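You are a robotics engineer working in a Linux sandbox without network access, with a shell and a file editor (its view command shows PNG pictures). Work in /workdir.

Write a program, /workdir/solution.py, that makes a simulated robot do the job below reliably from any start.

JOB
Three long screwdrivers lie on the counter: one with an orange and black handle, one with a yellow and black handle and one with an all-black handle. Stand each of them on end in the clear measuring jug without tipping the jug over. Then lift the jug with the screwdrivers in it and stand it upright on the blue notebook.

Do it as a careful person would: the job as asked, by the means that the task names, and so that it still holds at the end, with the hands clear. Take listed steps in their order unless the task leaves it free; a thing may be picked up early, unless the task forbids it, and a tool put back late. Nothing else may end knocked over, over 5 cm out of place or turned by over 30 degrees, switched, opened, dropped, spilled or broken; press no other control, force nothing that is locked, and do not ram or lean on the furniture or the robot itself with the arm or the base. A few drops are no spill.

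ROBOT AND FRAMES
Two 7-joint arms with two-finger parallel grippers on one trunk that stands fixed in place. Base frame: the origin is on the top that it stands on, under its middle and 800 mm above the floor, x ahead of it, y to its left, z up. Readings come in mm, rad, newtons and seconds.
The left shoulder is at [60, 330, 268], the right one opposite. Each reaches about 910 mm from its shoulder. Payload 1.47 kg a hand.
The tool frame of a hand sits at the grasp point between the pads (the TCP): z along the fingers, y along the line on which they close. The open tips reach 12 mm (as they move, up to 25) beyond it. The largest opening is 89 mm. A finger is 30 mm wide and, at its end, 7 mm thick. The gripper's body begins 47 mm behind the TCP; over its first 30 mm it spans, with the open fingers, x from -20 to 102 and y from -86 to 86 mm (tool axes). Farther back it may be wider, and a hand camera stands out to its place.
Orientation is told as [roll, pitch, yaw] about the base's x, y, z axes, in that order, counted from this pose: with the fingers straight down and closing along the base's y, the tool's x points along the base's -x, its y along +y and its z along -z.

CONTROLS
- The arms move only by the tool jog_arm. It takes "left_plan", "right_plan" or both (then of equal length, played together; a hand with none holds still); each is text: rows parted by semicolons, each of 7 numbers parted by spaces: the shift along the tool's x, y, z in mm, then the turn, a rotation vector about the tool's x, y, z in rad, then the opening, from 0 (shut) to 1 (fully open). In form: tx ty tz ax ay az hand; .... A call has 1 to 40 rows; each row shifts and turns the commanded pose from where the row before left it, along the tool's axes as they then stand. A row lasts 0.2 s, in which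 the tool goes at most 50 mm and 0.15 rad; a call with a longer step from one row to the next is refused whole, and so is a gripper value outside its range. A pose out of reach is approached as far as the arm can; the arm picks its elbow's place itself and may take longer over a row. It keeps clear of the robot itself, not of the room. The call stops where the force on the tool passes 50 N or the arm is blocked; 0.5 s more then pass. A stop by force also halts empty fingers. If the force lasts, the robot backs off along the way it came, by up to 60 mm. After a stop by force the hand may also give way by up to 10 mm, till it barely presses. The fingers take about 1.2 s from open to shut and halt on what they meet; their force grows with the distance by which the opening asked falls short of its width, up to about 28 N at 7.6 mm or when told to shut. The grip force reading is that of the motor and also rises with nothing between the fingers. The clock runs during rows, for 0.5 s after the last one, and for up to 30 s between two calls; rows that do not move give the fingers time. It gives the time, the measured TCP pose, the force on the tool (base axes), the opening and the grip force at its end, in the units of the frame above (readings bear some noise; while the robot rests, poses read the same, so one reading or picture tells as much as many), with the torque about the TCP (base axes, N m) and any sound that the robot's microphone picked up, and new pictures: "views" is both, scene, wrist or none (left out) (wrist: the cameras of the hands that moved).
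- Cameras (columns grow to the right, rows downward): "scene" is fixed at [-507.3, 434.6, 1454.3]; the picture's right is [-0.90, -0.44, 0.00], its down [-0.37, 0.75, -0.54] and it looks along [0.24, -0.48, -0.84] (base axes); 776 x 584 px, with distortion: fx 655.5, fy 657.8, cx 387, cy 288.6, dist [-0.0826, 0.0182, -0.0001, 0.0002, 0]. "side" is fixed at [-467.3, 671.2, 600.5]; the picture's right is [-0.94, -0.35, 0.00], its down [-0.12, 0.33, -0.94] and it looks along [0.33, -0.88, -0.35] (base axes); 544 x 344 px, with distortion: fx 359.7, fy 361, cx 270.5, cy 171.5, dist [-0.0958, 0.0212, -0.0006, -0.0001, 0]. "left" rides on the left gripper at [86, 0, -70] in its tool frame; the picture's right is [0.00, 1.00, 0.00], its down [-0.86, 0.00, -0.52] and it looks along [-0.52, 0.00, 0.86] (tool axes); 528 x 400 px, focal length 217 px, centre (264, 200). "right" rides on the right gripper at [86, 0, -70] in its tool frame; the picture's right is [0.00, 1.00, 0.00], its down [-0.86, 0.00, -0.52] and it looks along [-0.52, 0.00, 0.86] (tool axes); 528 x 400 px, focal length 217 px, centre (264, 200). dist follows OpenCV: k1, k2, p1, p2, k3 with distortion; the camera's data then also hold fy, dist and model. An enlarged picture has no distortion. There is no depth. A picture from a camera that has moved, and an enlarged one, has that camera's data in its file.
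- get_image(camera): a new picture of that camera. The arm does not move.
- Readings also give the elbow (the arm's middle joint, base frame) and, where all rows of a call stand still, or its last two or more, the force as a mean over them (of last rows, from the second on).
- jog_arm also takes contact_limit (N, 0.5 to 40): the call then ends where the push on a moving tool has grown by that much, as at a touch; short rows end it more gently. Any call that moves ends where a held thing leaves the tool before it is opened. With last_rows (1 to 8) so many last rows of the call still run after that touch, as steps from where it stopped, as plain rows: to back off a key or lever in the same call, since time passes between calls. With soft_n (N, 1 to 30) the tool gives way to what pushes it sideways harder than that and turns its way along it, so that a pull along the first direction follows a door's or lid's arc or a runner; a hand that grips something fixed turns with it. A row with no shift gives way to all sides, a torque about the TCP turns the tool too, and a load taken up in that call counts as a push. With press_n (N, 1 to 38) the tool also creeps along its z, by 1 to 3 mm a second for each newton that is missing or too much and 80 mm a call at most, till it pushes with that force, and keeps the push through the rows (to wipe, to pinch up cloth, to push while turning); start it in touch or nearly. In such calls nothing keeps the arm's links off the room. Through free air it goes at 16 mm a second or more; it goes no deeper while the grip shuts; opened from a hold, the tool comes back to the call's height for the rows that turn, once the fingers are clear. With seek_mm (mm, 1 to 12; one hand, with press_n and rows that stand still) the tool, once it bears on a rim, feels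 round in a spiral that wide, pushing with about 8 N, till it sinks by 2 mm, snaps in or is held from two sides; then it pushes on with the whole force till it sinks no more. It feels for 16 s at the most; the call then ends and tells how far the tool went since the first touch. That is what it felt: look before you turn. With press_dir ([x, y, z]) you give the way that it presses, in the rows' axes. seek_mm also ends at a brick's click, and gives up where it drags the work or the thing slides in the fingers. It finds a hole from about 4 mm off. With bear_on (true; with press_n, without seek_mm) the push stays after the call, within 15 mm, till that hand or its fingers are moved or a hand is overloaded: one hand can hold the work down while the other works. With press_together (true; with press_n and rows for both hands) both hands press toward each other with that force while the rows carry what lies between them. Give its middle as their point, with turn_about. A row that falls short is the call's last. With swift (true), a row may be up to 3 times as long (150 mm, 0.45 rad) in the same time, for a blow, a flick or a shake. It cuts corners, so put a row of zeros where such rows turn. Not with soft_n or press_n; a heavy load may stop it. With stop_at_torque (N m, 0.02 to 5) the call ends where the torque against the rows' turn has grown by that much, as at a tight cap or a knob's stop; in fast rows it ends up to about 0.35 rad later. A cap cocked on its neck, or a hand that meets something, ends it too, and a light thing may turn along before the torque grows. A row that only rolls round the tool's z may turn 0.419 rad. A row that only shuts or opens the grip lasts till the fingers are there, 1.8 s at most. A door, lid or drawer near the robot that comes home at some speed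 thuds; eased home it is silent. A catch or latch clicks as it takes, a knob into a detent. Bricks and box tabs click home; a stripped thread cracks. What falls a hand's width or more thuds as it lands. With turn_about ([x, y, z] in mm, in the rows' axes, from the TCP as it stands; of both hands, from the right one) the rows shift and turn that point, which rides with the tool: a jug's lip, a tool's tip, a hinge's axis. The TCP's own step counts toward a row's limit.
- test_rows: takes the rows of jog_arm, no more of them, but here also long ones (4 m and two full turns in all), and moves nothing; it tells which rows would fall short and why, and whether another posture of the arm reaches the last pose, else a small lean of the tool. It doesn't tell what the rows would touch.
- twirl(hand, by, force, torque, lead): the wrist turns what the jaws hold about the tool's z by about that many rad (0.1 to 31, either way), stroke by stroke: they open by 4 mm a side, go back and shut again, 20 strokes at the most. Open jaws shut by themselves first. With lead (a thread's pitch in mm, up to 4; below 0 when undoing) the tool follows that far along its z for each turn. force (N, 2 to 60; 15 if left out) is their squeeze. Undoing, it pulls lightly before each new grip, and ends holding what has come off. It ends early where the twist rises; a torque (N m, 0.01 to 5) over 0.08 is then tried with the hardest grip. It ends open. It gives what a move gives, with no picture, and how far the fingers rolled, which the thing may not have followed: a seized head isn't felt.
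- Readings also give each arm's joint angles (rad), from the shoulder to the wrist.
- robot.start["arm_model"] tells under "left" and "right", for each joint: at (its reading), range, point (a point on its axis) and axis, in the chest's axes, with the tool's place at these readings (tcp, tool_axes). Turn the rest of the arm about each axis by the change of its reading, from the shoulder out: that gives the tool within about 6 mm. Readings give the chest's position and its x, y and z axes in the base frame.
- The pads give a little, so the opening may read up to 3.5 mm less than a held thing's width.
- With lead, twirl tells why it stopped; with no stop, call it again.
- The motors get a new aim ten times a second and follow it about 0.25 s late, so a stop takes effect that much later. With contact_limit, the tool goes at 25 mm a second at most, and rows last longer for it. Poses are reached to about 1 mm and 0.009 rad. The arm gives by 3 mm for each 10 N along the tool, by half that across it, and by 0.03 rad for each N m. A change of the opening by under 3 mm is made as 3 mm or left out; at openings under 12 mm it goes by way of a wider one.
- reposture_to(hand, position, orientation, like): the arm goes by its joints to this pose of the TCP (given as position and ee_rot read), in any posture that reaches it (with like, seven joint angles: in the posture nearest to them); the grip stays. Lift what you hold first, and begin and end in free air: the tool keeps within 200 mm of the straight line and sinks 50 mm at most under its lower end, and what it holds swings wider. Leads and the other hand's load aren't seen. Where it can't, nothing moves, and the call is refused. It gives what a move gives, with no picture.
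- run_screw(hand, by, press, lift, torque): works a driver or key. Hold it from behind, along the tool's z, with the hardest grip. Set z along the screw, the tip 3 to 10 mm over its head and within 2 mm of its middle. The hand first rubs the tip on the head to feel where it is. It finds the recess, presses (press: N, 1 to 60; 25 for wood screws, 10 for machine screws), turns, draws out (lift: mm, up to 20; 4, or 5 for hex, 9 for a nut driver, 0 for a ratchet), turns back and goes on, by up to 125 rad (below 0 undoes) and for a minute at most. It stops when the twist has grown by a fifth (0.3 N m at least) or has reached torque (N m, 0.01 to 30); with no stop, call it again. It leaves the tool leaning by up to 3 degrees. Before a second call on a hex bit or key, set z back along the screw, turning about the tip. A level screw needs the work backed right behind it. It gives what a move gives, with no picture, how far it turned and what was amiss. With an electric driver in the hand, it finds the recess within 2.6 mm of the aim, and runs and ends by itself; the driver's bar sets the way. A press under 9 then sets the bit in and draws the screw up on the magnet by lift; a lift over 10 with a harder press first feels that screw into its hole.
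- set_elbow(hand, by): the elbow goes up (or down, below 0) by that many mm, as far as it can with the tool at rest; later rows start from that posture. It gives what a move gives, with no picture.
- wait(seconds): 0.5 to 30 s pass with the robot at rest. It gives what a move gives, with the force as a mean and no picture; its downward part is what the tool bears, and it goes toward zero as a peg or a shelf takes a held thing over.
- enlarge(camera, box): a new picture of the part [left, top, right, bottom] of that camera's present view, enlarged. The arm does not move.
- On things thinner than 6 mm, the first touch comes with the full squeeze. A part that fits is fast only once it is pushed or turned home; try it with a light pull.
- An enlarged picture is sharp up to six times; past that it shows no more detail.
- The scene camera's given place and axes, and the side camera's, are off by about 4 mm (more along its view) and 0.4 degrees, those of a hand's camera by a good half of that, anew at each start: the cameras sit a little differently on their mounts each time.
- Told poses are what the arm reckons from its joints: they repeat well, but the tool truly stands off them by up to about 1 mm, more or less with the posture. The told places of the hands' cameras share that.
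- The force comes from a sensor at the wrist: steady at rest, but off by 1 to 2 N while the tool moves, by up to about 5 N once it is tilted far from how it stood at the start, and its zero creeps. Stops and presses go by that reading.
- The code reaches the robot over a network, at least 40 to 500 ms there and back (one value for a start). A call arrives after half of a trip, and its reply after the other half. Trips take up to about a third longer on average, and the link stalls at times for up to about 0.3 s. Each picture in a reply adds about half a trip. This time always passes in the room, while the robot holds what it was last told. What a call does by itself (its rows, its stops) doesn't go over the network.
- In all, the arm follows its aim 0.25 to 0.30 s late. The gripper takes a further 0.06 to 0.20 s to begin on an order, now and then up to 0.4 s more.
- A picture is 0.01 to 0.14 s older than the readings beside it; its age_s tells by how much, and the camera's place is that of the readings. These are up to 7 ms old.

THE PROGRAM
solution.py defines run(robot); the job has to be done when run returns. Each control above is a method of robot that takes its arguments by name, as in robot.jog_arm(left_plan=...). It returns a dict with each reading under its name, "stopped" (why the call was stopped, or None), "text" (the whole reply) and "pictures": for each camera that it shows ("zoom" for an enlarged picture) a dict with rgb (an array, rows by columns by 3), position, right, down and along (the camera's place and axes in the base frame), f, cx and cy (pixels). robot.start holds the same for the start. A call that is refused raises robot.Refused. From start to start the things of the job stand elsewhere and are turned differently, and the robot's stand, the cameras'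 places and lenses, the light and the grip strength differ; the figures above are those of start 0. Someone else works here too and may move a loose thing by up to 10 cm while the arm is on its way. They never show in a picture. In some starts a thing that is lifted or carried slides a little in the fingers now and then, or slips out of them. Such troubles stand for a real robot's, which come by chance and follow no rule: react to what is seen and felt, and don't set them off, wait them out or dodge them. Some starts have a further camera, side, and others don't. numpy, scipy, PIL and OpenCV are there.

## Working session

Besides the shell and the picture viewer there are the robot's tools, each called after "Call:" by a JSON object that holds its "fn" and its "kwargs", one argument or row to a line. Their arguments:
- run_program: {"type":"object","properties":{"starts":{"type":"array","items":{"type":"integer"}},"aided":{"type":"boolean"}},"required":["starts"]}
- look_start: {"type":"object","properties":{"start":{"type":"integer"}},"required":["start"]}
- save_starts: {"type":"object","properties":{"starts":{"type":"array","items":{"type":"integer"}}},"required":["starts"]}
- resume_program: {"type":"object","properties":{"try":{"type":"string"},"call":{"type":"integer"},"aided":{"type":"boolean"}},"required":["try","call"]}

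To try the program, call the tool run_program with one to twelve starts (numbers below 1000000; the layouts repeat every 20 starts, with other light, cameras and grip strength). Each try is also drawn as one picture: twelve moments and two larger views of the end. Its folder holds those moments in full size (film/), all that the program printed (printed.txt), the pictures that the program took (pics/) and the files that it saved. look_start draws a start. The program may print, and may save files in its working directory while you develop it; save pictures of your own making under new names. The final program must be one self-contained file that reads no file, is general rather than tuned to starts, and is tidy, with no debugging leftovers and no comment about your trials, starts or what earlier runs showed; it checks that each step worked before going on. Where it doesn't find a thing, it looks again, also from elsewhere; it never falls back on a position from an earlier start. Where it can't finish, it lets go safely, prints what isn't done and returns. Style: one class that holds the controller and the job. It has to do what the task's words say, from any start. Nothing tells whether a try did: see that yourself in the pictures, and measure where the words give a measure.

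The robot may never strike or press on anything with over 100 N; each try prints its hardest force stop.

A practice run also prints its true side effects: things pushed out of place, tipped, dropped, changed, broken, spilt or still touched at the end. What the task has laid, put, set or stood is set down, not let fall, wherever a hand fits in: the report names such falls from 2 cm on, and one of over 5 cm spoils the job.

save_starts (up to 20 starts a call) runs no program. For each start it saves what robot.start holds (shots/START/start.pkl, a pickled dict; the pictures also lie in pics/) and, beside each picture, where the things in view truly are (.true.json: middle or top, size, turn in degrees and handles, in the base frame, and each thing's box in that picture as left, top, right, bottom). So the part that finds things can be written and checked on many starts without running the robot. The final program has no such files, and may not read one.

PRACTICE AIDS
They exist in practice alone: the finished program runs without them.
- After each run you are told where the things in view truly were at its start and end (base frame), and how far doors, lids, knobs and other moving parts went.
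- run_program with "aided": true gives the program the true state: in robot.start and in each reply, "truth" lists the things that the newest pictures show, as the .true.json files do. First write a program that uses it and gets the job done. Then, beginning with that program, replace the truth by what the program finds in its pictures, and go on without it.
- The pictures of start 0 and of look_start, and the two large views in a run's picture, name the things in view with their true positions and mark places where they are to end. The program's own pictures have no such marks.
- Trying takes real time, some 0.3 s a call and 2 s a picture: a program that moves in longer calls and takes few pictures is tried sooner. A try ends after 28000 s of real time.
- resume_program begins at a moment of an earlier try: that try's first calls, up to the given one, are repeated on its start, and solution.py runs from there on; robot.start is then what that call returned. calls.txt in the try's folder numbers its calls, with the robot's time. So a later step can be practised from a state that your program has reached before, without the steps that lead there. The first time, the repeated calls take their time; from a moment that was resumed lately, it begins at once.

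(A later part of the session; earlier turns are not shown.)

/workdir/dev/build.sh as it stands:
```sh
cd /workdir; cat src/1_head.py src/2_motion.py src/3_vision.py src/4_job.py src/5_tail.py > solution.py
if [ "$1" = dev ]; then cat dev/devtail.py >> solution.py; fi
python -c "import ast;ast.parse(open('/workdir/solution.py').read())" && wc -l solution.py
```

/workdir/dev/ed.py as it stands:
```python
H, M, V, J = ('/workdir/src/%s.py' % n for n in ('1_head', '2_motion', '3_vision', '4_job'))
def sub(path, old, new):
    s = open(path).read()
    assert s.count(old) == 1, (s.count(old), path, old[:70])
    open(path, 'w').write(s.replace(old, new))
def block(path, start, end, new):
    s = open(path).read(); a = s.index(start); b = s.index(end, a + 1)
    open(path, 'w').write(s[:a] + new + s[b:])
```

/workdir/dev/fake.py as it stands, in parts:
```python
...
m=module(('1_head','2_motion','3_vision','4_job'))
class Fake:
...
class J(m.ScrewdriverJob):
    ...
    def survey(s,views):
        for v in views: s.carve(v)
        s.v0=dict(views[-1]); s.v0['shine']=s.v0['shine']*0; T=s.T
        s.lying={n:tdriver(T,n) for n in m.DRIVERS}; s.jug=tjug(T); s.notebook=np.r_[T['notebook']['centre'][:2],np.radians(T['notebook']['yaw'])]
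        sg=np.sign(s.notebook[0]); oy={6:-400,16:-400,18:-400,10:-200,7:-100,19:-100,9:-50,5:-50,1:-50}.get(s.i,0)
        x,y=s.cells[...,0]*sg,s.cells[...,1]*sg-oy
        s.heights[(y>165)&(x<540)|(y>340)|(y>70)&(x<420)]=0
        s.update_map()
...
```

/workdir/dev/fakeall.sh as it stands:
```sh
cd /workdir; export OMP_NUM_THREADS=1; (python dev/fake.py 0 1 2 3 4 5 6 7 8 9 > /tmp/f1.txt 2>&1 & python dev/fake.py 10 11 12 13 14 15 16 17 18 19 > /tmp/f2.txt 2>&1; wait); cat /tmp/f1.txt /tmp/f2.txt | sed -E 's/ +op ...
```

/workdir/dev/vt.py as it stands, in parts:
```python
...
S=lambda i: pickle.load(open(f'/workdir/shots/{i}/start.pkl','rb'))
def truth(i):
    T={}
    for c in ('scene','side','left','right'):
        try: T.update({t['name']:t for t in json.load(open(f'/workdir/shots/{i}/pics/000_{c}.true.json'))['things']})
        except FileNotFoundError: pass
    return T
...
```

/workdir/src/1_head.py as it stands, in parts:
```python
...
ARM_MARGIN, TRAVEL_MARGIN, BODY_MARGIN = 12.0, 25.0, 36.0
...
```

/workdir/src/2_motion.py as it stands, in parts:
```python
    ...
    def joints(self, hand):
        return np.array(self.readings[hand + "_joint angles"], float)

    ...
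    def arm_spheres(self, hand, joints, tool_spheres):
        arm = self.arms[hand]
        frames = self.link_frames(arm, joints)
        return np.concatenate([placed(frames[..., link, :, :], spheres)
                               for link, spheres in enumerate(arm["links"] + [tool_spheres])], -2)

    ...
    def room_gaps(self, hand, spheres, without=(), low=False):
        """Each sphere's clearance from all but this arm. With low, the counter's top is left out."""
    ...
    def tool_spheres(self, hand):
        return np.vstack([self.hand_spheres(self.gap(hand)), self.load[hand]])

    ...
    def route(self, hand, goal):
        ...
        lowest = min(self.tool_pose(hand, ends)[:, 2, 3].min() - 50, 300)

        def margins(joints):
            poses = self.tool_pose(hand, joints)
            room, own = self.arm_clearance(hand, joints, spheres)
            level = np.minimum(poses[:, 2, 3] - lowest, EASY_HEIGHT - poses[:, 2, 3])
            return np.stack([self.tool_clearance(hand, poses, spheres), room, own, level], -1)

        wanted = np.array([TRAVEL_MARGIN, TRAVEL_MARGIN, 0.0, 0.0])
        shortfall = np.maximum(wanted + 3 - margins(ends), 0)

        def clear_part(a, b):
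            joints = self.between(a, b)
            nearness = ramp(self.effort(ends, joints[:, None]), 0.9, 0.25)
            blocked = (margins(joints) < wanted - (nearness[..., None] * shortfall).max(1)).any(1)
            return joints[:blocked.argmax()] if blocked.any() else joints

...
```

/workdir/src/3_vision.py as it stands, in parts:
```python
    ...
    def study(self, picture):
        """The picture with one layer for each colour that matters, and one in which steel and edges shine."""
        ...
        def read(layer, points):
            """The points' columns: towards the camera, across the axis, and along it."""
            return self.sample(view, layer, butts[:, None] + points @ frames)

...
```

```bash
cd /workdir && sed -n 300,580p src/4_job.py; cat src/5_tail.py; cat dev/fake.py
```

```text
        self.let_go(hand, PICK_GAPS[0])
        self.glide(hand, leg[:1])

    # ------------------------------------------------------------------ standing it in the jug

    def crowding(self, hand, circle):
        """The cost of letting the next handle lean on each side of the rim, given the best sides for the later ones.

        The handles must keep apart and leave a part of the rim free, and the last should come nearest the arm.
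        """
        foot = self.place_of("jug")
        taken = [[bearing(butt - foot)] for butt, _ in self.standing.values()]
        sides = lattice(*taken, *[circle] * (len(DRIVERS) - len(taken)))
        pinches = self.jug[2] + np.radians(np.r_[40:111:10, -110:-39:10])
        free = angle_between(sides[..., None], pinches).min(1).max(1)
        far = ramp(angle_between(sides, bearing(self.arms[hand]["shoulder"] - foot)), 0.6, 2.4)
        costs = (4 * ramp(free, 1.55, 0.8) + 3 * ramp(angle_between(sides, np.roll(sides, 1, 1)), 1.5, 0.7).sum(1)
                 + 0.7 * ramp(angle_between(sides, self.jug[2] + np.pi), 0.7, 0.3).sum(1)
                 + far @ (np.array([0, 1.5, 3]) * (np.arange(len(DRIVERS)) > len(taken))))
        return costs.reshape(len(circle), -1).min(1)

    def stances(self, hand, name):
        """The best few poses on the jug's floor for each side of the rim: sides, tips, axes and costs."""
        circle, foot = np.arange(24) * np.pi / 12, self.jug_pose(self.jug)[:3, 3]
        sides, offsets, skews, leans = lattice(circle, (-8, 1, 10, 20), (0, -14, 14), (23, 33)).T
        outward = heading(sides)
        tips = foot + JUG_FLOOR * UP + offsets[:, None] * outward + skews[:, None] * np.cross(UP, outward)
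        axes = unit(tips - (foot + JUG_HEIGHT * UP + leans[:, None] * outward))
        way_down = np.insert(tips[:, None] + np.r_[30:240:6][:, None] * UP, 3, DRIVERS[name]["end"], -1)
        costs = (np.interp(sides, circle, self.crowding(hand, circle)) + np.abs(offsets - 10) / 25
                 + np.abs(skews) / 30 + (33 - leans) / 20 + np.where(leans - offsets < 12, np.inf, 0)
                 + 2.5 * ramp(self.room_gaps(hand, way_down, low=True).min(1), 16, -4)
                 + 3 * ramp(sphere_gaps(way_down, self.bumps).min(1), 16, 0))
        best = np.argsort(costs.reshape(len(circle), -1))[:, :5] + np.arange(0, len(costs), len(costs) // 24)[:, None]
        return [values[best.ravel()] for values in (sides, tips, axes, costs)]

    def insertions(self, hand, name, held, batches=10):
        """Ways to stand a held screwdriver in the jug: legs (straight down to the floor), and their ranking."""
        foot, turns = self.jug_pose(self.jug)[:3, 3], np.arange(24) * np.pi / 12
        sides, tips, axes, costs = (np.repeat(values, len(turns), 0) for values in self.stances(hand, name))
        spins = np.resize(turns, len(sides))
        in_hand = make_pose(held[0] + DRIVERS[name]["length"] * held[1], held[1], UP)
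        poses = make_pose(tips, axes, heading(sides + spins)) @ np.linalg.inv(in_hand)
        reaching = angle_between(sides + spins, bearing(foot - self.arms[hand]["shoulder"]))
        fingers = self.tool_clearance(hand, poses, self.hand_spheres(RELEASE_GAP))
        costs += 0.4 * np.abs(np.sin(spins)) + 1.5 * ramp(reaching, 0.7, 2.5) + 3 * ramp(fingers, 14, 0)
        keep = np.argsort(np.where(fingers > 3, costs, np.inf))[:min(600, (fingers > 3).sum())]
        if not len(keep):
            return None, []
        poses, costs = poses[keep], costs[keep]
        top = max([JUG_HEIGHT] + [butt[2] - foot[2] for butt, _ in self.standing.values()]) + 25
        legs = np.stack([shifted(poses, height * UP) for height in np.linspace(top, 0, 7)], 1)
        handle, shaft = np.split(self.driver_spheres(name, held), [HANDLE_SPHERES])
        spheres = np.vstack([self.hand_spheres(34), handle])
        leaving = self.tool_clearance(hand, self.way_out(poses), self.hand_spheres(RELEASE_GAP))
        clearance = np.minimum(self.tool_clearance(hand, legs, spheres).min(1), leaving.min(0))
        brushing = self.room_gaps(hand, placed(legs, shaft), low=True).min((1, 2))
        costs += 2 * ramp(clearance, 10, 0) + 1.5 * ramp(brushing, 6, -8)
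        costs[clearance < 3] = np.inf
        return legs, self.ranked(hand, legs, costs, np.vstack([spheres, shaft]), batches, 0.2)

    @staticmethod
    def way_out(pose):
        """The poses through which the open hand leaves a standing screwdriver."""
        steps = ((2, 0), (12, 45), (60, 70))
        return np.array([shifted(pose, rise * UP - back * pose[..., :3, 2]) for rise, back in steps])

    def bring_over_jug(self):
        """Carry the held screwdriver over the jug, aiming anew if it slides. Returns the leg down to the floor."""
        slide = self.measure_held()
        for _ in range(3):
            legs, options = self.insertions(*self.held)
            if slide is None or not options:
                break
            leg = legs[self.travel_to_best(self.held[0], options)]
            slide = self.measure_held()
            if slide is not None and slide < 9:
                return leg
        name = self.held[1]
        self.lay_down()
        raise RuntimeError(f"the {name} screwdriver has to be taken anew")

    def stand_in_jug(self):
        leg = self.bring_over_jug()
        hand, name, held = self.held
        self.check_jug_in_place()
        try:
            nearly = self.glide(hand, [leg[0], shifted(leg[-1], 35 * UP)], step=8, touch=4)
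            landed = nearly and self.lower(hand, 35 + 18, 1.5)
            self.check_grip()
            if not landed:
                self.bumps = np.vstack([self.bumps, placed(self.pose(hand), self.load[hand][-1:])])
                raise RuntimeError(f"the {name} screwdriver does not land on the jug's floor")
            self.check_jug_in_place()
        except RuntimeError:
            self.glide(hand, leg[:1], step=10)
            raise
        self.standing[name] = carried(self.pose(hand), held)
        self.let_go(hand, RELEASE_GAP)
        self.glide(hand, self.way_out(self.pose(hand)), step=10)
        self.inspect_jug(hand)
        if name not in self.standing:
            raise RuntimeError(f"the {name} screwdriver has not stayed in the jug")

    # ------------------------------------------------------------------ the jug

    def pinches(self, hand):
        """Ways to pinch the jug's wall: legs (above the rim, on it) and their costs."""
        sides, tilts, flips = lattice(np.arange(36) * np.pi / 18, (0, -0.3, 0.3, -0.55, 0.55), (1, -1)).T
        outward, foot = heading(sides), self.jug_pose(self.jug)[:3, 3]
        along_rim, up_wall = np.cross(UP, outward), unit(UP + outward * (RIM_RADIUS - FOOT_RADIUS) / JUG_HEIGHT)
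        pointing = np.sin(tilts)[:, None] * along_rim - np.cos(tilts)[:, None] * up_wall
        poses = make_pose(foot + (RIM_RADIUS - 1) * outward + JUG_HEIGHT * UP - PINCH_DEPTH * up_wall
                          - pointing * 8 * np.abs(tilts)[:, None], pointing, flips[:, None] * along_rim)
        ways = np.stack([shifted(poses, height * up_wall) for height in (0, 20, 45, 70)], 1)
        clearance = self.tool_clearance(hand, ways, self.hand_spheres(PINCH_GAP)).min(1)
        weights = sum((butt + 70 * axis - foot) / 5 for butt, axis in self.standing.values())
        from_handle = np.degrees(angle_between(sides, self.jug[2]))
        costs = (2 * np.abs(tilts) + 4 * ramp(clearance, 9, 0) + np.abs(along_rim @ weights) / 10
                 + 2 * ramp(from_handle, 45, 30) + 4 * ramp(from_handle, 125, 155))
        return ways[:, [3, 0]], np.where(clearance > 1, costs, np.inf)

    def carries(self, hand, pinch):
        """Ways to carry the jug from a pinch to the notebook: legs (lifted, ..., set down) and their costs."""
        start = self.jug_pose(self.jug)
        turns, along, across, bows = lattice(np.radians(np.r_[-180:181:30]), (-12, 0, 12), (-30, 0, 30),
                                             (0, -130, 130)).T
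        middles = (np.r_[self.notebook[:2], NOTEBOOK_TOP] + along[:, None] * heading(self.notebook[2])
                   + across[:, None] * heading(self.notebook[2] + np.pi / 2))
        way = (middles - start[:3, 3]) * [1, 1, 0]
        bends = bows[:, None] * np.cross(UP, unit(way))
        jugs = [make_pose([*self.jug[:2], CARRY_HEIGHT] + share * way + np.sin(share * np.pi) * bends, UP,
                          heading(self.jug[2] + share * turns)) for share in np.linspace(0, 1, 7)]
        jugs.append(make_pose(middles, UP, heading(self.jug[2] + turns)))
        legs = np.stack(jugs, 1) @ np.linalg.inv(start) @ pinch
        spheres = np.vstack([self.hand_spheres(PINCH_GAP), placed(np.linalg.inv(pinch), self.jug_spheres())])
        clearance = self.tool_clearance(hand, legs, spheres, ("jug",), True)
        clearance = clearance[:, 1:].min(1) - np.minimum(clearance[:, 0] - 8, 0)
        stretch = np.linalg.norm(legs[..., :3, 3] - 270 * legs[..., :3, 2] - self.arms[hand]["shoulder"], axis=-1)
        costs = (0.5 * np.abs(turns) + np.abs(along) / 12 + np.abs(across) / 40 + np.abs(bows) / 100
                 + 3 * ramp(clearance, 30, 0) + 6 * ramp(stretch.max(1), 670, 790))
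        return legs, np.where(clearance > 4, costs, np.inf)

    def move_jug(self, hand):
        ways, pinch_costs = self.pinches(hand)
        legs, costs = [], []
        for index in np.argsort(pinch_costs)[:min(40, np.isfinite(pinch_costs).sum())]:
            carries, carry_costs = self.carries(hand, ways[index, 1])
            for best in np.argsort(carry_costs)[:20]:
                legs.append([*ways[index], *carries[best], shifted(carries[best, -1], 70 * UP)])
                costs.append(pinch_costs[index] + carry_costs[best])
        self.set_opening(hand, PINCH_GAP)
        options = self.ranked(hand, np.array(legs), np.array(costs), self.hand_spheres(PINCH_GAP), 20, 0.2)
        leg = legs[self.travel_to_best(hand, options)]
        self.check_jug_in_place(hand)
        way_up = np.linalg.inv(leg[1]) @ leg[0]
        try:
            if not self.glide(hand, leg[:2], step=5, touch=2.5):
                self.dead_ends.append(leg[1])
                raise RuntimeError("the fingers meet the jug's rim")
            self.carry_jug(hand, leg[2:-2])
        finally:
            self.set_opening(hand, PINCH_GAP)
            self.glide(hand, [self.pose(hand) @ way_up], step=10)

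    def carry_jug(self, hand, way):
        """Shut the fingers on the wall, carry the jug over the notebook, and stand it down wherever the way ends."""
        in_hand = np.linalg.inv(self.pose(hand)) @ self.jug_pose(self.jug)
        empty = self.borne_weight(hand)

        def note_jug():
            pose = self.pose(hand) @ in_hand
            self.set_jug(np.array([*pose[:2, 3], bearing(pose[:3, 0]), pose[2, 3]]))

        self.set_opening(hand, 0.0)
        try:
            if not self.glide(hand, way[:1], step=5) or self.borne_weight(hand) - empty < 2.0:
                raise RuntimeError("the jug does not come up")
            for _ in range(3):
                if not self.glide(hand, way[1:], step=12):
                    raise RuntimeError("the jug has slipped or met something")
                note_jug()
                if not self.notebook_has_moved(hand):
                    break
                legs, costs = self.carries(hand, self.pose(hand))
                costs += self.follow(hand, legs, np.tile(self.joints(hand), (len(legs), 1)), self.tool_spheres(hand))
                if np.isinf(costs.min()):
                    raise RuntimeError("the notebook has moved out of reach")
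                way = legs[costs.argmin(), :-1]
        finally:
            weight = self.borne_weight(hand) - empty
            if weight > 1.0:
                self.lower(hand, (self.pose(hand) @ in_hand)[2, 3] + 4, weight)
            note_jug()
            self.set_jug(np.r_[self.jug[:3], NOTEBOOK_TOP * self.on_notebook(self.jug, 0)])

    def notebook_has_moved(self, hand):
        """Look for the notebook under the carried jug, and note its new place if it has one."""
        for camera in (hand, "scene"):
            score, notebook = self.find_notebook(self.apart_from(self.snap(camera), self.standing))
            if score > SEEN_NOTEBOOK:
                moved = np.linalg.norm(notebook[:2] - self.notebook[:2]) > 25
                self.notebook = notebook if moved else self.notebook
                return moved
        return False

    # ------------------------------------------------------------------ the job

    def jug_is_placed(self):
        return self.jug is not None and self.on_notebook(self.jug, FOOT_RADIUS)

    def next_task(self):
        """The next screwdriver (first those that gave least trouble, then the most hemmed in), or the jug."""
        def order(name):
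            if name not in self.lying or self.jug is None:
                return self.setbacks[name] // 2, np.inf
            room = [np.linalg.norm((self.place_of(name) - arm["shoulder"])[:2]) - 40 for arm in self.arms.values()]
            return self.setbacks[name] // 2, min(*room, np.linalg.norm(self.place_of(name)[:2] - self.jug[:2]))

        waiting = [name for name in DRIVERS if name not in self.standing]
        return self.held[1] if self.held else min(waiting, key=order, default="jug")

    def handle_driver(self, name):
        if self.held and not self.is_gripping(self.held[0]):
            self.let_go(self.held[0], RELEASE_GAP)
        if self.held and self.setbacks[name] % 3 == 0:
            self.lay_down()
        if self.held:
            self.inspect_jug(self.held[0])
        else:
            hand = self.take_hand(name, self.setbacks[name] // 3)
            if not self.standing or name not in self.lying:
                self.inspect_jug(hand)
            if name in self.standing:
                return
            self.pick_up(hand, name)
        self.stand_in_jug()

    def handle_jug(self):
        hand = self.take_hand("notebook", self.setbacks["jug"] // 3)
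        self.inspect(hand, "notebook")
        self.inspect_jug(hand)
        if len(self.standing) == len(DRIVERS) and not self.jug_is_placed():
            self.move_jug(hand)
            self.set_opening(hand, FULL_GAP)
            self.inspect_jug(hand)
        self.finished = len(self.standing) == len(DRIVERS) and self.jug_is_placed()
        if not self.finished:
            raise RuntimeError("the jug with all three screwdrivers is not seen on the notebook")

    def attempt(self, step, *arguments):
        """Run a step, and tell whether it went through."""
        try:
            step(*arguments)
        except (RuntimeError, self.robot.Refused) as trouble:
            print(f"Setback: {trouble}.")
            return False
        return True

    def run(self):
        pictures = self.robot.start["pictures"]
        in_sight = self.attempt(self.survey, [self.study(pictures[camera]) for camera in (*HANDS, "scene")])
        while in_sight and not self.finished and max(self.setbacks.values()) < MOST_SETBACKS:
            task = self.next_task()
            self.variety = min(0.4 * self.setbacks[task], 2.0)
            if not (self.attempt(self.handle_jug) if task == "jug" else self.attempt(self.handle_driver, task)):
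                self.setbacks[task] += 1
        for _ in range(3):
            if self.held:
                self.attempt(self.lay_down)
        for name in DRIVERS:
            if name not in self.standing:
                print(f"Not done: the {name} screwdriver does not stand in the jug.")
        print("Done." if self.finished else "Not done: the filled jug has not been seen standing on the notebook.")


def run(robot):
    ScrewdriverJob(robot).run()
"""kinematic fake robot: truth in place of vision"""
import sys; sys.path.insert(0,'/workdir/dev')
from vt import *
from scipy.spatial.transform import Rotation as Rot
m=module(('1_head','2_motion','3_vision','4_job'))
class Fake:
    class Refused(Exception): pass
    def __init__(s,st): s.start=st; s.n=0; s.len=0
    def out(s,h,q,**k):
        P=s.j.tool_pose(h,q)
        return {h+'_joint angles':q,h+'_position':P[:3,3],h+'_ee_rot':Rot.from_matrix(P[:3,:3]@m.TOOL_AT_REST).as_euler('xyz'),'stopped':None,**k}
    def reposture_to(s,hand,position,like,orientation):
        s.n+=1; s.len+=np.linalg.norm(np.array(like)-s.j.joints(hand)); return s.out(hand,np.array(like))
    def wait(s,seconds): return {h+'_wrist_force':[0,0,-4*(s.j.opening[h]==0)] for h in m.HANDS}
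    def jog_arm(s,left_plan=None,right_plan=None,contact_limit=None):
        h='left' if left_plan else 'right'; rows=np.array([r.split() for r in (left_plan or right_plan).split(';')],float); P=s.j.pose(h); q=s.j.joints(h)
        for r in rows:
            E=np.eye(4); E[:3,3]=r[:3]; E[:3,:3]=Rot.from_rotvec(r[3:6]).as_matrix(); P=P@E
            Q,ok=s.j.solve(h,P[None],q[None],20); q=Q[0]
            if not ok[0]: print('   !! short')
        return s.out(h,q,**{h+'_finger_gap':rows[-1,6]*89 or (31 if len(s.j.standing)<3 else 2)})
class J(m.ScrewdriverJob):
    def snap(s,c): return s.v0
    def inspect(s,hand,thing):
        s.look_at(hand,s.place_of(thing),400 if thing=='jug' else 330)
        # pretend the look carved the surroundings, save the lamp side
        return s.v0
    def inspect_jug(s,hand):
        s.inspect(hand,'jug')
        for n,(b,a) in s.standing.items():
            L=m.DRIVERS[n]['length']; tip=b+L*a; tip[2]=s.jug[3]+3; c=np.r_[s.jug[:2],s.jug[3]+145]; o=m.unit((b-c)*[1,1,0]); a=m.unit(tip-c-44*o); s.standing[n]=(tip-L*a,a)
    def check_jug_in_place(s,h=None): pass
    def fine_aim(s,h,n): return np.zeros(3)
    def measure_held(s): return 0.0
    def notebook_has_moved(s,h): return False
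    def lower(s,h,depth,touch):
        s.glide(h,[m.shifted(s.pose(h),-(depth-(18 if depth==53 else 4))*m.UP)]); return True
    def survey(s,views):
        for v in views: s.carve(v)
        s.v0=dict(views[-1]); s.v0['shine']=s.v0['shine']*0; T=s.T
        s.lying={n:tdriver(T,n) for n in m.DRIVERS}; s.jug=tjug(T); s.notebook=np.r_[T['notebook']['centre'][:2],np.radians(T['notebook']['yaw'])]
        sg=np.sign(s.notebook[0]); oy={6:-400,16:-400,18:-400,10:-200,7:-100,19:-100,9:-50,5:-50,1:-50}.get(s.i,0)
        x,y=s.cells[...,0]*sg,s.cells[...,1]*sg-oy
        s.heights[(y>165)&(x<540)|(y>340)|(y>70)&(x<420)]=0
        s.update_map()
    def insertions(s,*a):
        r=super().insertions(*a); s.ins=r[0]; return r
    def ranked(s,hand,legs,costs,*a,**k):
        s.last=legs,costs; return super().ranked(hand,legs,costs,*a,**k)
    def explain_j(s,hand,c):
        leg=s.last[0][c[1]]; q=c[2][None]; o=[]
        for P in leg:
            q,_=s.solve(hand,P[None],q,20); o.append('%.0f/%.2f/%.0f'%(np.linalg.norm(P[:3,3]-s.arms[hand]['shoulder']),np.linalg.svd(s.jacobian(hand,q)[1],compute_uv=False)[0,-1],s.arm_clearance(hand,q,s.hand_spheres(28))[0][0]))
        w,pc=s.pinches(hand); i=np.abs(w[:,1]-leg[1]).sum((1,2)).argmin()
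        print('      slant J base %.1f pinch %.1f (best %.1f) nb dist %.0f z %s'%(s.last[1][c[1]],pc[i],pc.min(),np.linalg.norm(s.notebook[:2]-s.arms[hand]['shoulder'][:2]),leg[-2][:3,2].round(1)),*o[::2],q.round(1))
    def explain(s,hand,c):
        _,name,held=s.held; leg=s.ins[c[1]]; P=leg[-1]; b,a=m.carried(P,held); f=s.place_of('jug'); home=m.bearing(s.arms[hand]['shoulder']-f); rel=lambda x: round(np.degrees((x-home+np.pi)%(2*np.pi)-np.pi))
        handle,shaft=np.split(s.driver_spheres(name,held),[7]); sp=np.vstack([s.hand_spheres(34),handle])
        print('      %s slant %.0f%+d side %d from %d others %s jugh %d | crowd %.1f fing %.0f clr %.0f out %.0f brush %.0f arm %.1f dist %.0f'%(name[0],np.degrees(np.arccos(held[1][2])),np.sign(held[1][0]),rel(m.bearing(b-f)),rel(m.bearing(-P[:3,2])),[rel(m.bearing(x-f)) for x,_ in s.standing.values()],rel(s.jug[2]),s.crowding(hand,np.arange(24)*np.pi/12)[round(m.bearing(b-f)*12/np.pi)%24],s.tool_clearance(hand,P,s.hand_spheres(60)),s.tool_clearance(hand,leg,sp).min(),s.tool_clearance(hand,s.way_out(P),s.hand_spheres(60)).min(),s.room_gaps(hand,m.placed(leg,shaft),low=True).min(),s.follow(hand,leg[None],c[2][None],sp)[0],np.linalg.norm((f-s.arms[hand]['shoulder'])[:2])))
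    def travel_to_best(s,hand,options):
        t=time.time(); n=s.robot.n; k=super().travel_to_best(hand,options); c=[o for o in options if o[1]==k][0]
        P=s.pose(hand); print('   %-12s %s opts %2d cost %.1f moves %d (%.1fs) at %s z %s x %s q %s'%(sys._getframe(1).f_code.co_name,hand[0],len(options),c[0],s.robot.n-n,time.time()-t,P[:3,3].round(),P[:3,2].round(1),P[:3,0].round(1),c[2].round(1))) if V or sys._getframe(1).f_code.co_name not in('look_at',) else 0
        if X and sys._getframe(1).f_code.co_name=='bring_over_jug': s.explain(hand,c)
        if X and sys._getframe(1).f_code.co_name=='move_jug': s.explain_j(hand,c)
        return k
X='-x' in sys.argv
V='-v' in sys.argv
for i in [int(a) for a in sys.argv[1:] if a[0]!='-']:
    r=Fake(S(i)); j=J(r); r.j=j; j.T=truth(i); j.i=i; t=time.time(); print('start',i); j.run(); print('   time %.0f moves %d len %.0f'%(time.time()-t,r.n,r.len),flush=True)
```

```bash
cd /workdir && cat > /tmp/p2.py <<'EOF'
import sys; sys.argv=['x']; exec(open('/workdir/dev/fake.py').read())
for i in (13,2,6,0):
    r=Fake(S(i)); j=J(r); r.j=j; j.T=truth(i); j.i=i
    pics=r.start['pictures']; j.survey([j.study(pics[c]) for c in ('left','right','scene')])
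    for h in m.HANDS:
        sp=j.arm_spheres(h,j.joints(h)[None],j.tool_spheres(h)); first=j.arms[h]['first']
        part=sp[...,first[2]:first[7],:]
        g=j.room_gaps(h,part)[0]; k=g.argmin(); c=part[0,k]
        idx=(c[:3]+[m.MAP_HALF,m.MAP_HALF,0])/m.CELL
        print(i,h,'min gap %.0f'%g.min(),'link',np.searchsorted(first,k+first[2],'right')-1,c.round(),'clutter %.0f'%(m.ndimage.map_coordinates(j.clutter_distance,idx[:,None],order=1,cval=1e3)[0]-c[3]), j.extent.round().tolist())
EOF
timeout 200 python /tmp/p2.py
```

```text
13 left min gap 174 link 2 [122. 288. 268.  50.] clutter 174 [[-100.0, -580.0], [740.0, 790.0]]
13 right min gap 27 link 2 [   3. -281.  268.   50.] clutter 27 [[-100.0, -580.0], [740.0, 790.0]]
2 left min gap 173 link 2 [106. 257. 363.  50.] clutter 950 [[-77.0, -607.0], [740.0, 800.0]]
2 right min gap 27 link 2 [   2. -282.  268.   50.] clutter 27 [[-77.0, -607.0], [740.0, 800.0]]
6 left min gap 7 link 4 [ 21. 431. 554.  47.] clutter 953 [[-80.0, -860.0], [750.0, 400.0]]
6 right min gap 208 link 2 [  -4. -291.  268.   50.] clutter 267 [[-80.0, -860.0], [750.0, 400.0]]
0 left min gap 51 link 2 [ 10. 274. 268.  50.] clutter 51 [[-730.0, -790.0], [100.0, 467.0]]
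0 right min gap 208 link 2 [ 123. -289.  268.   50.] clutter 388 [[-730.0, -790.0], [100.0, 467.0]]
```

```bash
cd /workdir && python - <<'EOF'
import sys; sys.path.insert(0,'dev')
from ed import *
sub(M,"wanted = np.array([TRAVEL_MARGIN, TRAVEL_MARGIN, 0.0, 0.0])","wanted = np.array([TRAVEL_MARGIN, ARM_MARGIN, 0.0, 0.0])")
EOF
time timeout 500 bash dev/fakeall.sh
```

```text
start 0| P r 40 1.1 m3| S r 40 1.9 m3| P r 40 0.6 m3| S r 38 1.7 m3| P r 40 1.6 m1| S r 38 5.7 m3| J r 40 4.8 m1|Done.| time 11 moves 31 len 42|
start 1| P r 11 2.1 m1| lay_down r 28 1.1 m1|Setback: the yellow screwdriver has to be taken anew.| P r 25 2.3 m3| S r 40 2.0 m4| P r 40 0.4 m1| S r 37 1.6 m2| P r 24 0.9 m1| S r 40 1.5 m3| J r 25 1.3 m1|Done.| time 13 moves 31 len 45|
start 2| K r 113 1.6 m1| P l 30 4.0 m4| S l 33 2.0 m4| P l 40 0.7 m1| S l 38 1.1 m1| P l 40 1.1 m2| S l 40 4.4 m3| J l 37 0.9 m2|Done.| time 12 moves 32 len 36|
start 3| P l 32 5.5 m1| S l 40 1.1 m3| K r 40 0.9 m1| P l 20 2.2 m2| lay_down l 34 1.2 m1|Setback: the yellow screwdriver has to be taken anew.| P l 40 1.3 m1| S l 40 1.6 m3| P l 40 1.5 m1| S l 36 3.5 m1| J l 24 1.3 m2|Done.| time 13 moves 29 len 40|
start 4| K r 113 1.7 m1| P l 40 0.6 m3| S l 40 1.1 m2| P l 25 2.2 m2| lay_down l 29 1.2 m1|Setback: the black screwdriver has to be taken anew.| P l 40 1.3 m3| S l 40 1.9 m1| P l 40 1.5 m1| S l 30 5.7 m2| J l 40 0.2 m1|Done.| time 13 moves 30 len 45|
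start 5| P r 40 1.3 m2| S r 40 1.2 m2| P r 40 0.4 m1| S r 40 1.2 m2| P r 39 1.9 m2| S r 40 2.1 m3| J r 26 1.1 m3|Done.| time 12 moves 28 len 39|
start 6| K r 40 1.3 m2| P l 40 1.6 m2| S l 38 3.4 m2| P l 40 0.5 m3| S l 40 1.0 m3| P l 6 4.6 m2| S l 6 6.2 m2| J l 38 0.7 m2|Done.| time 10 moves 32 len 45|
start 7| K r 40 0.9 m2| P l 19 6.4 m2| lay_down l 28 1.2 m2|Setback: the yellow screwdriver has to be taken anew.| P l 28 0.3 m1| S l 40 1.3 m3| P l 39 1.2 m2| S l 40 1.3 m2| P l 40 0.4 m1| S l 40 1.7 m3| J l 33 0.8 m2|Done.| time 14 moves 34 len 43|
start 8| P l 40 0.7 m2| S l 40 1.1 m4| K r 112 1.7 m1| P l 14 2.1 m2| S l 34 1.0 m2| P l 40 1.7 m2| S l 36 2.4 m3| J l 25 1.6 m2|Done.| time 11 moves 32 len 45|
start 9| P l 38 1.2 m1| S l 40 1.4 m3| K r 113 1.8 m1| P l 39 1.1 m3| S l 34 1.1 m2| P l 40 1.3 m1| S l 40 1.8 m3| J l 22 2.1 m1|Done.| time 12 moves 27 len 40|
start 10| K r 40 0.8 m2| P l 32 2.4 m3| S l 40 1.4 m4| P l 40 1.1 m2| S l 40 1.5 m2| P l 30 1.5 m1| S l 36 1.1 m2| J l 38 0.4 m2|Done.| time 11 moves 30 len 38|
start 11| P l 35 1.0 m1| S l 37 1.2 m2| K r 40 0.6 m1| P l 33 1.1 m3| S l 37 1.9 m2| P l 38 1.3 m2| S l 27 1.2 m4| J l 38 0.2 m1|Done.| time 13 moves 28 len 35|
start 12| P l 38 1.3 m1| S l 40 1.7 m2| P l 33 0.9 m1| S l 40 1.3 m2| K r 40 0.8 m2| P l 39 1.5 m4| S l 36 2.7 m2| J l 40 1.4 m1|Done.| time 12 moves 25 len 30|
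start 13| P l 13 2.9 m1| S l 33 3.4 m3| P l 40 0.6 m3| S l 36 1.2 m3| K r 113 1.8 m1| P l 31 2.8 m2| S l 38 2.2 m4| J l 40 0.2 m1|Done.| time 12 moves 28 len 37|
start 14| P l 37 0.5 m3| S l 40 1.0 m3| K r 113 1.7 m1| P l 40 0.8 m3| S l 40 1.4 m2| P l 40 0.8 m4| S l 39 1.2 m1| J l 37 0.4 m2|Done.| time 11 moves 30 len 39|
start 15| P l 39 0.6 m3| S l 40 1.1 m3| P l 40 0.6 m2| S l 31 1.5 m3| K r 40 1.3 m1| P l 38 0.5 m1| S l 33 1.5 m1| J l 39 0.4 m3|Done.| time 12 moves 30 len 40|
start 16| K r 40 1.1 m2| P l 34 1.2 m2| S l 39 3.7 m2| P l 40 0.6 m2| S l 39 1.3 m2| P l 37 1.5 m3| S l 32 1.1 m4| J l 37 0.5 m2|Done.| time 11 moves 29 len 45|
start 17| K r 40 1.1 m2| P l 14 2.4 m2| S l 36 3.4 m2| P l 28 2.3 m2| S l 40 2.3 m4| P l 25 0.9 m2| S l 39 2.7 m2| J l 36 1.0 m3|Done.| time 10 moves 32 len 45|
start 18| K r 40 1.1 m2| P l 40 1.4 m1| S l 39 1.8 m2| P l 40 0.5 m2| S l 40 2.0 m1| P l 37 1.2 m1| S l 36 2.7 m1| J l 23 1.7 m2|Done.| time 11 moves 24 len 32|
start 19| K r 40 1.1 m2| P l 39 0.9 m3| S l 40 1.3 m2| P l 40 0.6 m2| S l 40 1.2 m3| P l 40 0.5 m2| S l 40 1.7 m3| J l 39 0.3 m1|Done.| time 12 moves 30 len 37|
real	2m0.909s
user	3m45.860s
sys	0m7.949s
```

```bash
cd /workdir && cat dev/devtail.py; bash dev/build.sh dev; cp -r src src_v4
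```

```text
import pickle, sys, time, traceback
np.set_printoptions(precision=1, suppress=True, linewidth=200)
TN = {'orange': 'cross screwdriver', 'yellow': 'flat screwdriver', 'black': 'nut driver'}


class Dev(ScrewdriverJob):
    def __init__(s, robot):
        s.logf = open('log.txt', 'w'); s.n = 0; s.T = {}; s.metas = []; s.fresh = set()
        super().__init__(robot); s.note(robot.start)

    def log(s, *a):
        print(*a, file=s.logf, flush=True)

    def note(s, rep):
        if rep.get('truth'):
            s.fresh = {t['name'] for t in rep['truth']}
            s.T.update({t['name']: t for t in rep['truth']})

    def tdriver(s, n):
        t = s.T[TN[n]]; c = np.array(t['centre'], float); d = unit(c - np.array(t['handles'][0]))
        return c - d * DRIVERS[n]['length'] / 2, d

    def tjug(s):
        t = s.T['measuring jug']; y = np.radians(t['yaw'])
        return np.array([t['centre'][0] - 15 * np.cos(y), t['centre'][1] - 15 * np.sin(y), y, t['foot_top_z'][0]])

    def derr(s, n, d):
        if TN[n] not in s.T: return ''
        B, A = s.tdriver(n); L = DRIVERS[n]['length']
        return '[%s grip %s tip %s %s]' % (n, (B + 50 * A - d[0] - 50 * d[1]).round(), (B + L * A - d[0] - L * d[1]).round(), '' if TN[n] in s.fresh else 'old')

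    def jerr(s, j):
        if 'measuring jug' not in s.T: return ''
        J = s.tjug(); return '[jug %s yaw %.0f z %.0f/%.0f tilt %s]' % ((J[:2] - j[:2]).round(), np.degrees(angle_between(J[2], j[2])), j[3], J[3], s.T['measuring jug']['tilt'])

    def call(s, control, **k):
        s.n += 1
        chain = [f.name for f in traceback.extract_stack()[:-1] if f.name not in ('call', 'play', 'run', 'attempt', 'logged', 'travel', 'stride', 'travel_to_best', 'snap', '<module>')]
        try:
            rep = super().call(control, **k)
        except s.robot.Refused as e:
            s.log(s.n, control, 'REFUSED', str(e)[:100], s.joints(k['hand']).round(2).tolist() if 'like' in k else '', np.round(k.get('like', 0), 2).tolist()); raise
        s.note(rep)
        h = k.get('hand') or ('left' if 'left_plan' in k else 'right' if 'right_plan' in k else None)
        if h:
            x = ' dq %.2f' % np.abs(s.joints(h) - k['like']).max() if 'like' in k else ' rows %d lim %s' % (k[h + '_plan'].count(';') + 1, k.get('contact_limit'))
            s.log(s.n, control[:3], h[0], '/'.join(chain[-2:]), s.pose(h)[:3, 3].round(), 'gap', s.gap(h), 'F', rep[h + '_wrist_force'], 'T', rep[h + '_torque'], x, ('STOP ' + rep['stopped'][:110].replace('the force on the tool changed by as much as was asked; the commanded pose', 'TOUCH')) if rep['stopped'] else '', *[(a, rep[a]) for a in rep if 'sound' in a or 'leant' in a or 'heard' in a or 'microphone' in a])
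            if 'like' in k and np.abs(s.joints(h) - k['like']).max() > .2: s.log('   DEVIATES', np.round(k['like'], 2).tolist(), s.joints(h).round(2).tolist())
        elif control == 'wait':
            s.log(s.n, 'wait', rep['left_wrist_force'], rep['left_torque'], rep['right_wrist_force'], rep['right_torque'])
        for c, p in (rep.get('pictures') or {}).items():
            pickle.dump(dict(pic={**p, 'rgb': cv2.imencode('.png', p['rgb'])[1]}, why=chain[-2:], cam=k.get('camera'), T=s.T, fresh=s.fresh,
                             readings={a: b for a, b in s.readings.items() if a not in ('pictures', 'truth', 'text')},
                             lying=s.lying, standing=s.standing, jug=s.jug, notebook=s.notebook, held=s.held, extent=s.extent), open('v%03d.pkl' % s.n, 'wb'))
        return rep

    def survey(s, views):
        seen = super().survey(views)
        s.log('   survey', s.n, sorted(seen), *[s.derr(*i) for i in s.lying.items()], s.jerr(s.jug) if s.jug is not None else 'nojug',
              'nb', None if s.notebook is None or 'notebook' not in s.T else (s.T['notebook']['centre'][:2] - s.notebook[:2]).round(), [round(w[1]) for w in s.walls])
        return seen

    def find_standing(s, view, name):
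        r = super().find_standing(view, name); tip = r[1][0] + DRIVERS[name]['length'] * r[1][1]
        s.log('   standing', s.n, '%.2f' % r[0], s.derr(name, r[1]), 'side %.0f lean %.0f tip %s' % (np.degrees(bearing(r[1][0] - s.place_of('jug'))), np.degrees(np.arccos(-r[1][1][2])), (tip[:2] - s.jug[:2]).round())); return r

    def inspect_jug(s, hand):
        super().inspect_jug(hand); s.log('   in jug', list(s.standing))

    def find_lying(s, view, name):
        r = super().find_lying(view, name); who = sys._getframe(1).f_code.co_name
        if who != 'survey': s.log('   lying', s.n, who, '%.2f' % r[0], s.derr(name, r[1]), 'change', (r[1][0] - s.lying[name][0]).round() if name in s.lying else '')
        return r

    def find_held(s, view):
        r = super().find_held(view); _, n, (b, a) = s.held; c = r[1][0] - b + DRIVERS[n]['length'] * (r[1][1] - a)
        s.log('   held', s.n, '%.2f' % r[0], 'flip %+d' % np.sign(a[0]), 'slant %.0f' % np.degrees(np.arccos(a[2])), 'tip change %.0f along %.0f' % (np.linalg.norm(c), c @ a)); return r

    def find_notebook(s, view):
        r = super().find_notebook(view)
        if sys._getframe(1).f_code.co_name != 'survey': s.log('   notebook', s.n, '%.2f' % r[0], (r[1][:2] - s.notebook[:2]).round())
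        return r

    def spot_jug(s, view, near, radius, step):
        r = super().spot_jug(view, near, radius, step)
        if radius < 200: s.log('   jug', s.n, sys._getframe(1).f_code.co_name, '%.2f' % r[0], (r[1][:2] - s.jug[:2]).round(), s.jerr(r[1]))
        return r

    def travel_to_best(s, hand, options):
        s.log('   plan', sys._getframe(1).f_code.co_name, len(options), [round(float(o[0]), 1) for o in options[:3]])
        return super().travel_to_best(hand, options)

    def attempt(s, step, *a):
        s.log('TASK', step.__name__, a[0] if a and isinstance(a[0], str) else '', s.n)
        def logged(*a):
            try: step(*a)
            except Exception as e:
                s.log('SETBACK', repr(e)); raise
        return super().attempt(logged, *a)


def run(robot):
    t = time.time(); job = Dev(robot); job.run(); print('calls', job.n, 'clock', job.readings['clock'], 'real %.0f' % (time.time() - t))
1551 solution.py
```

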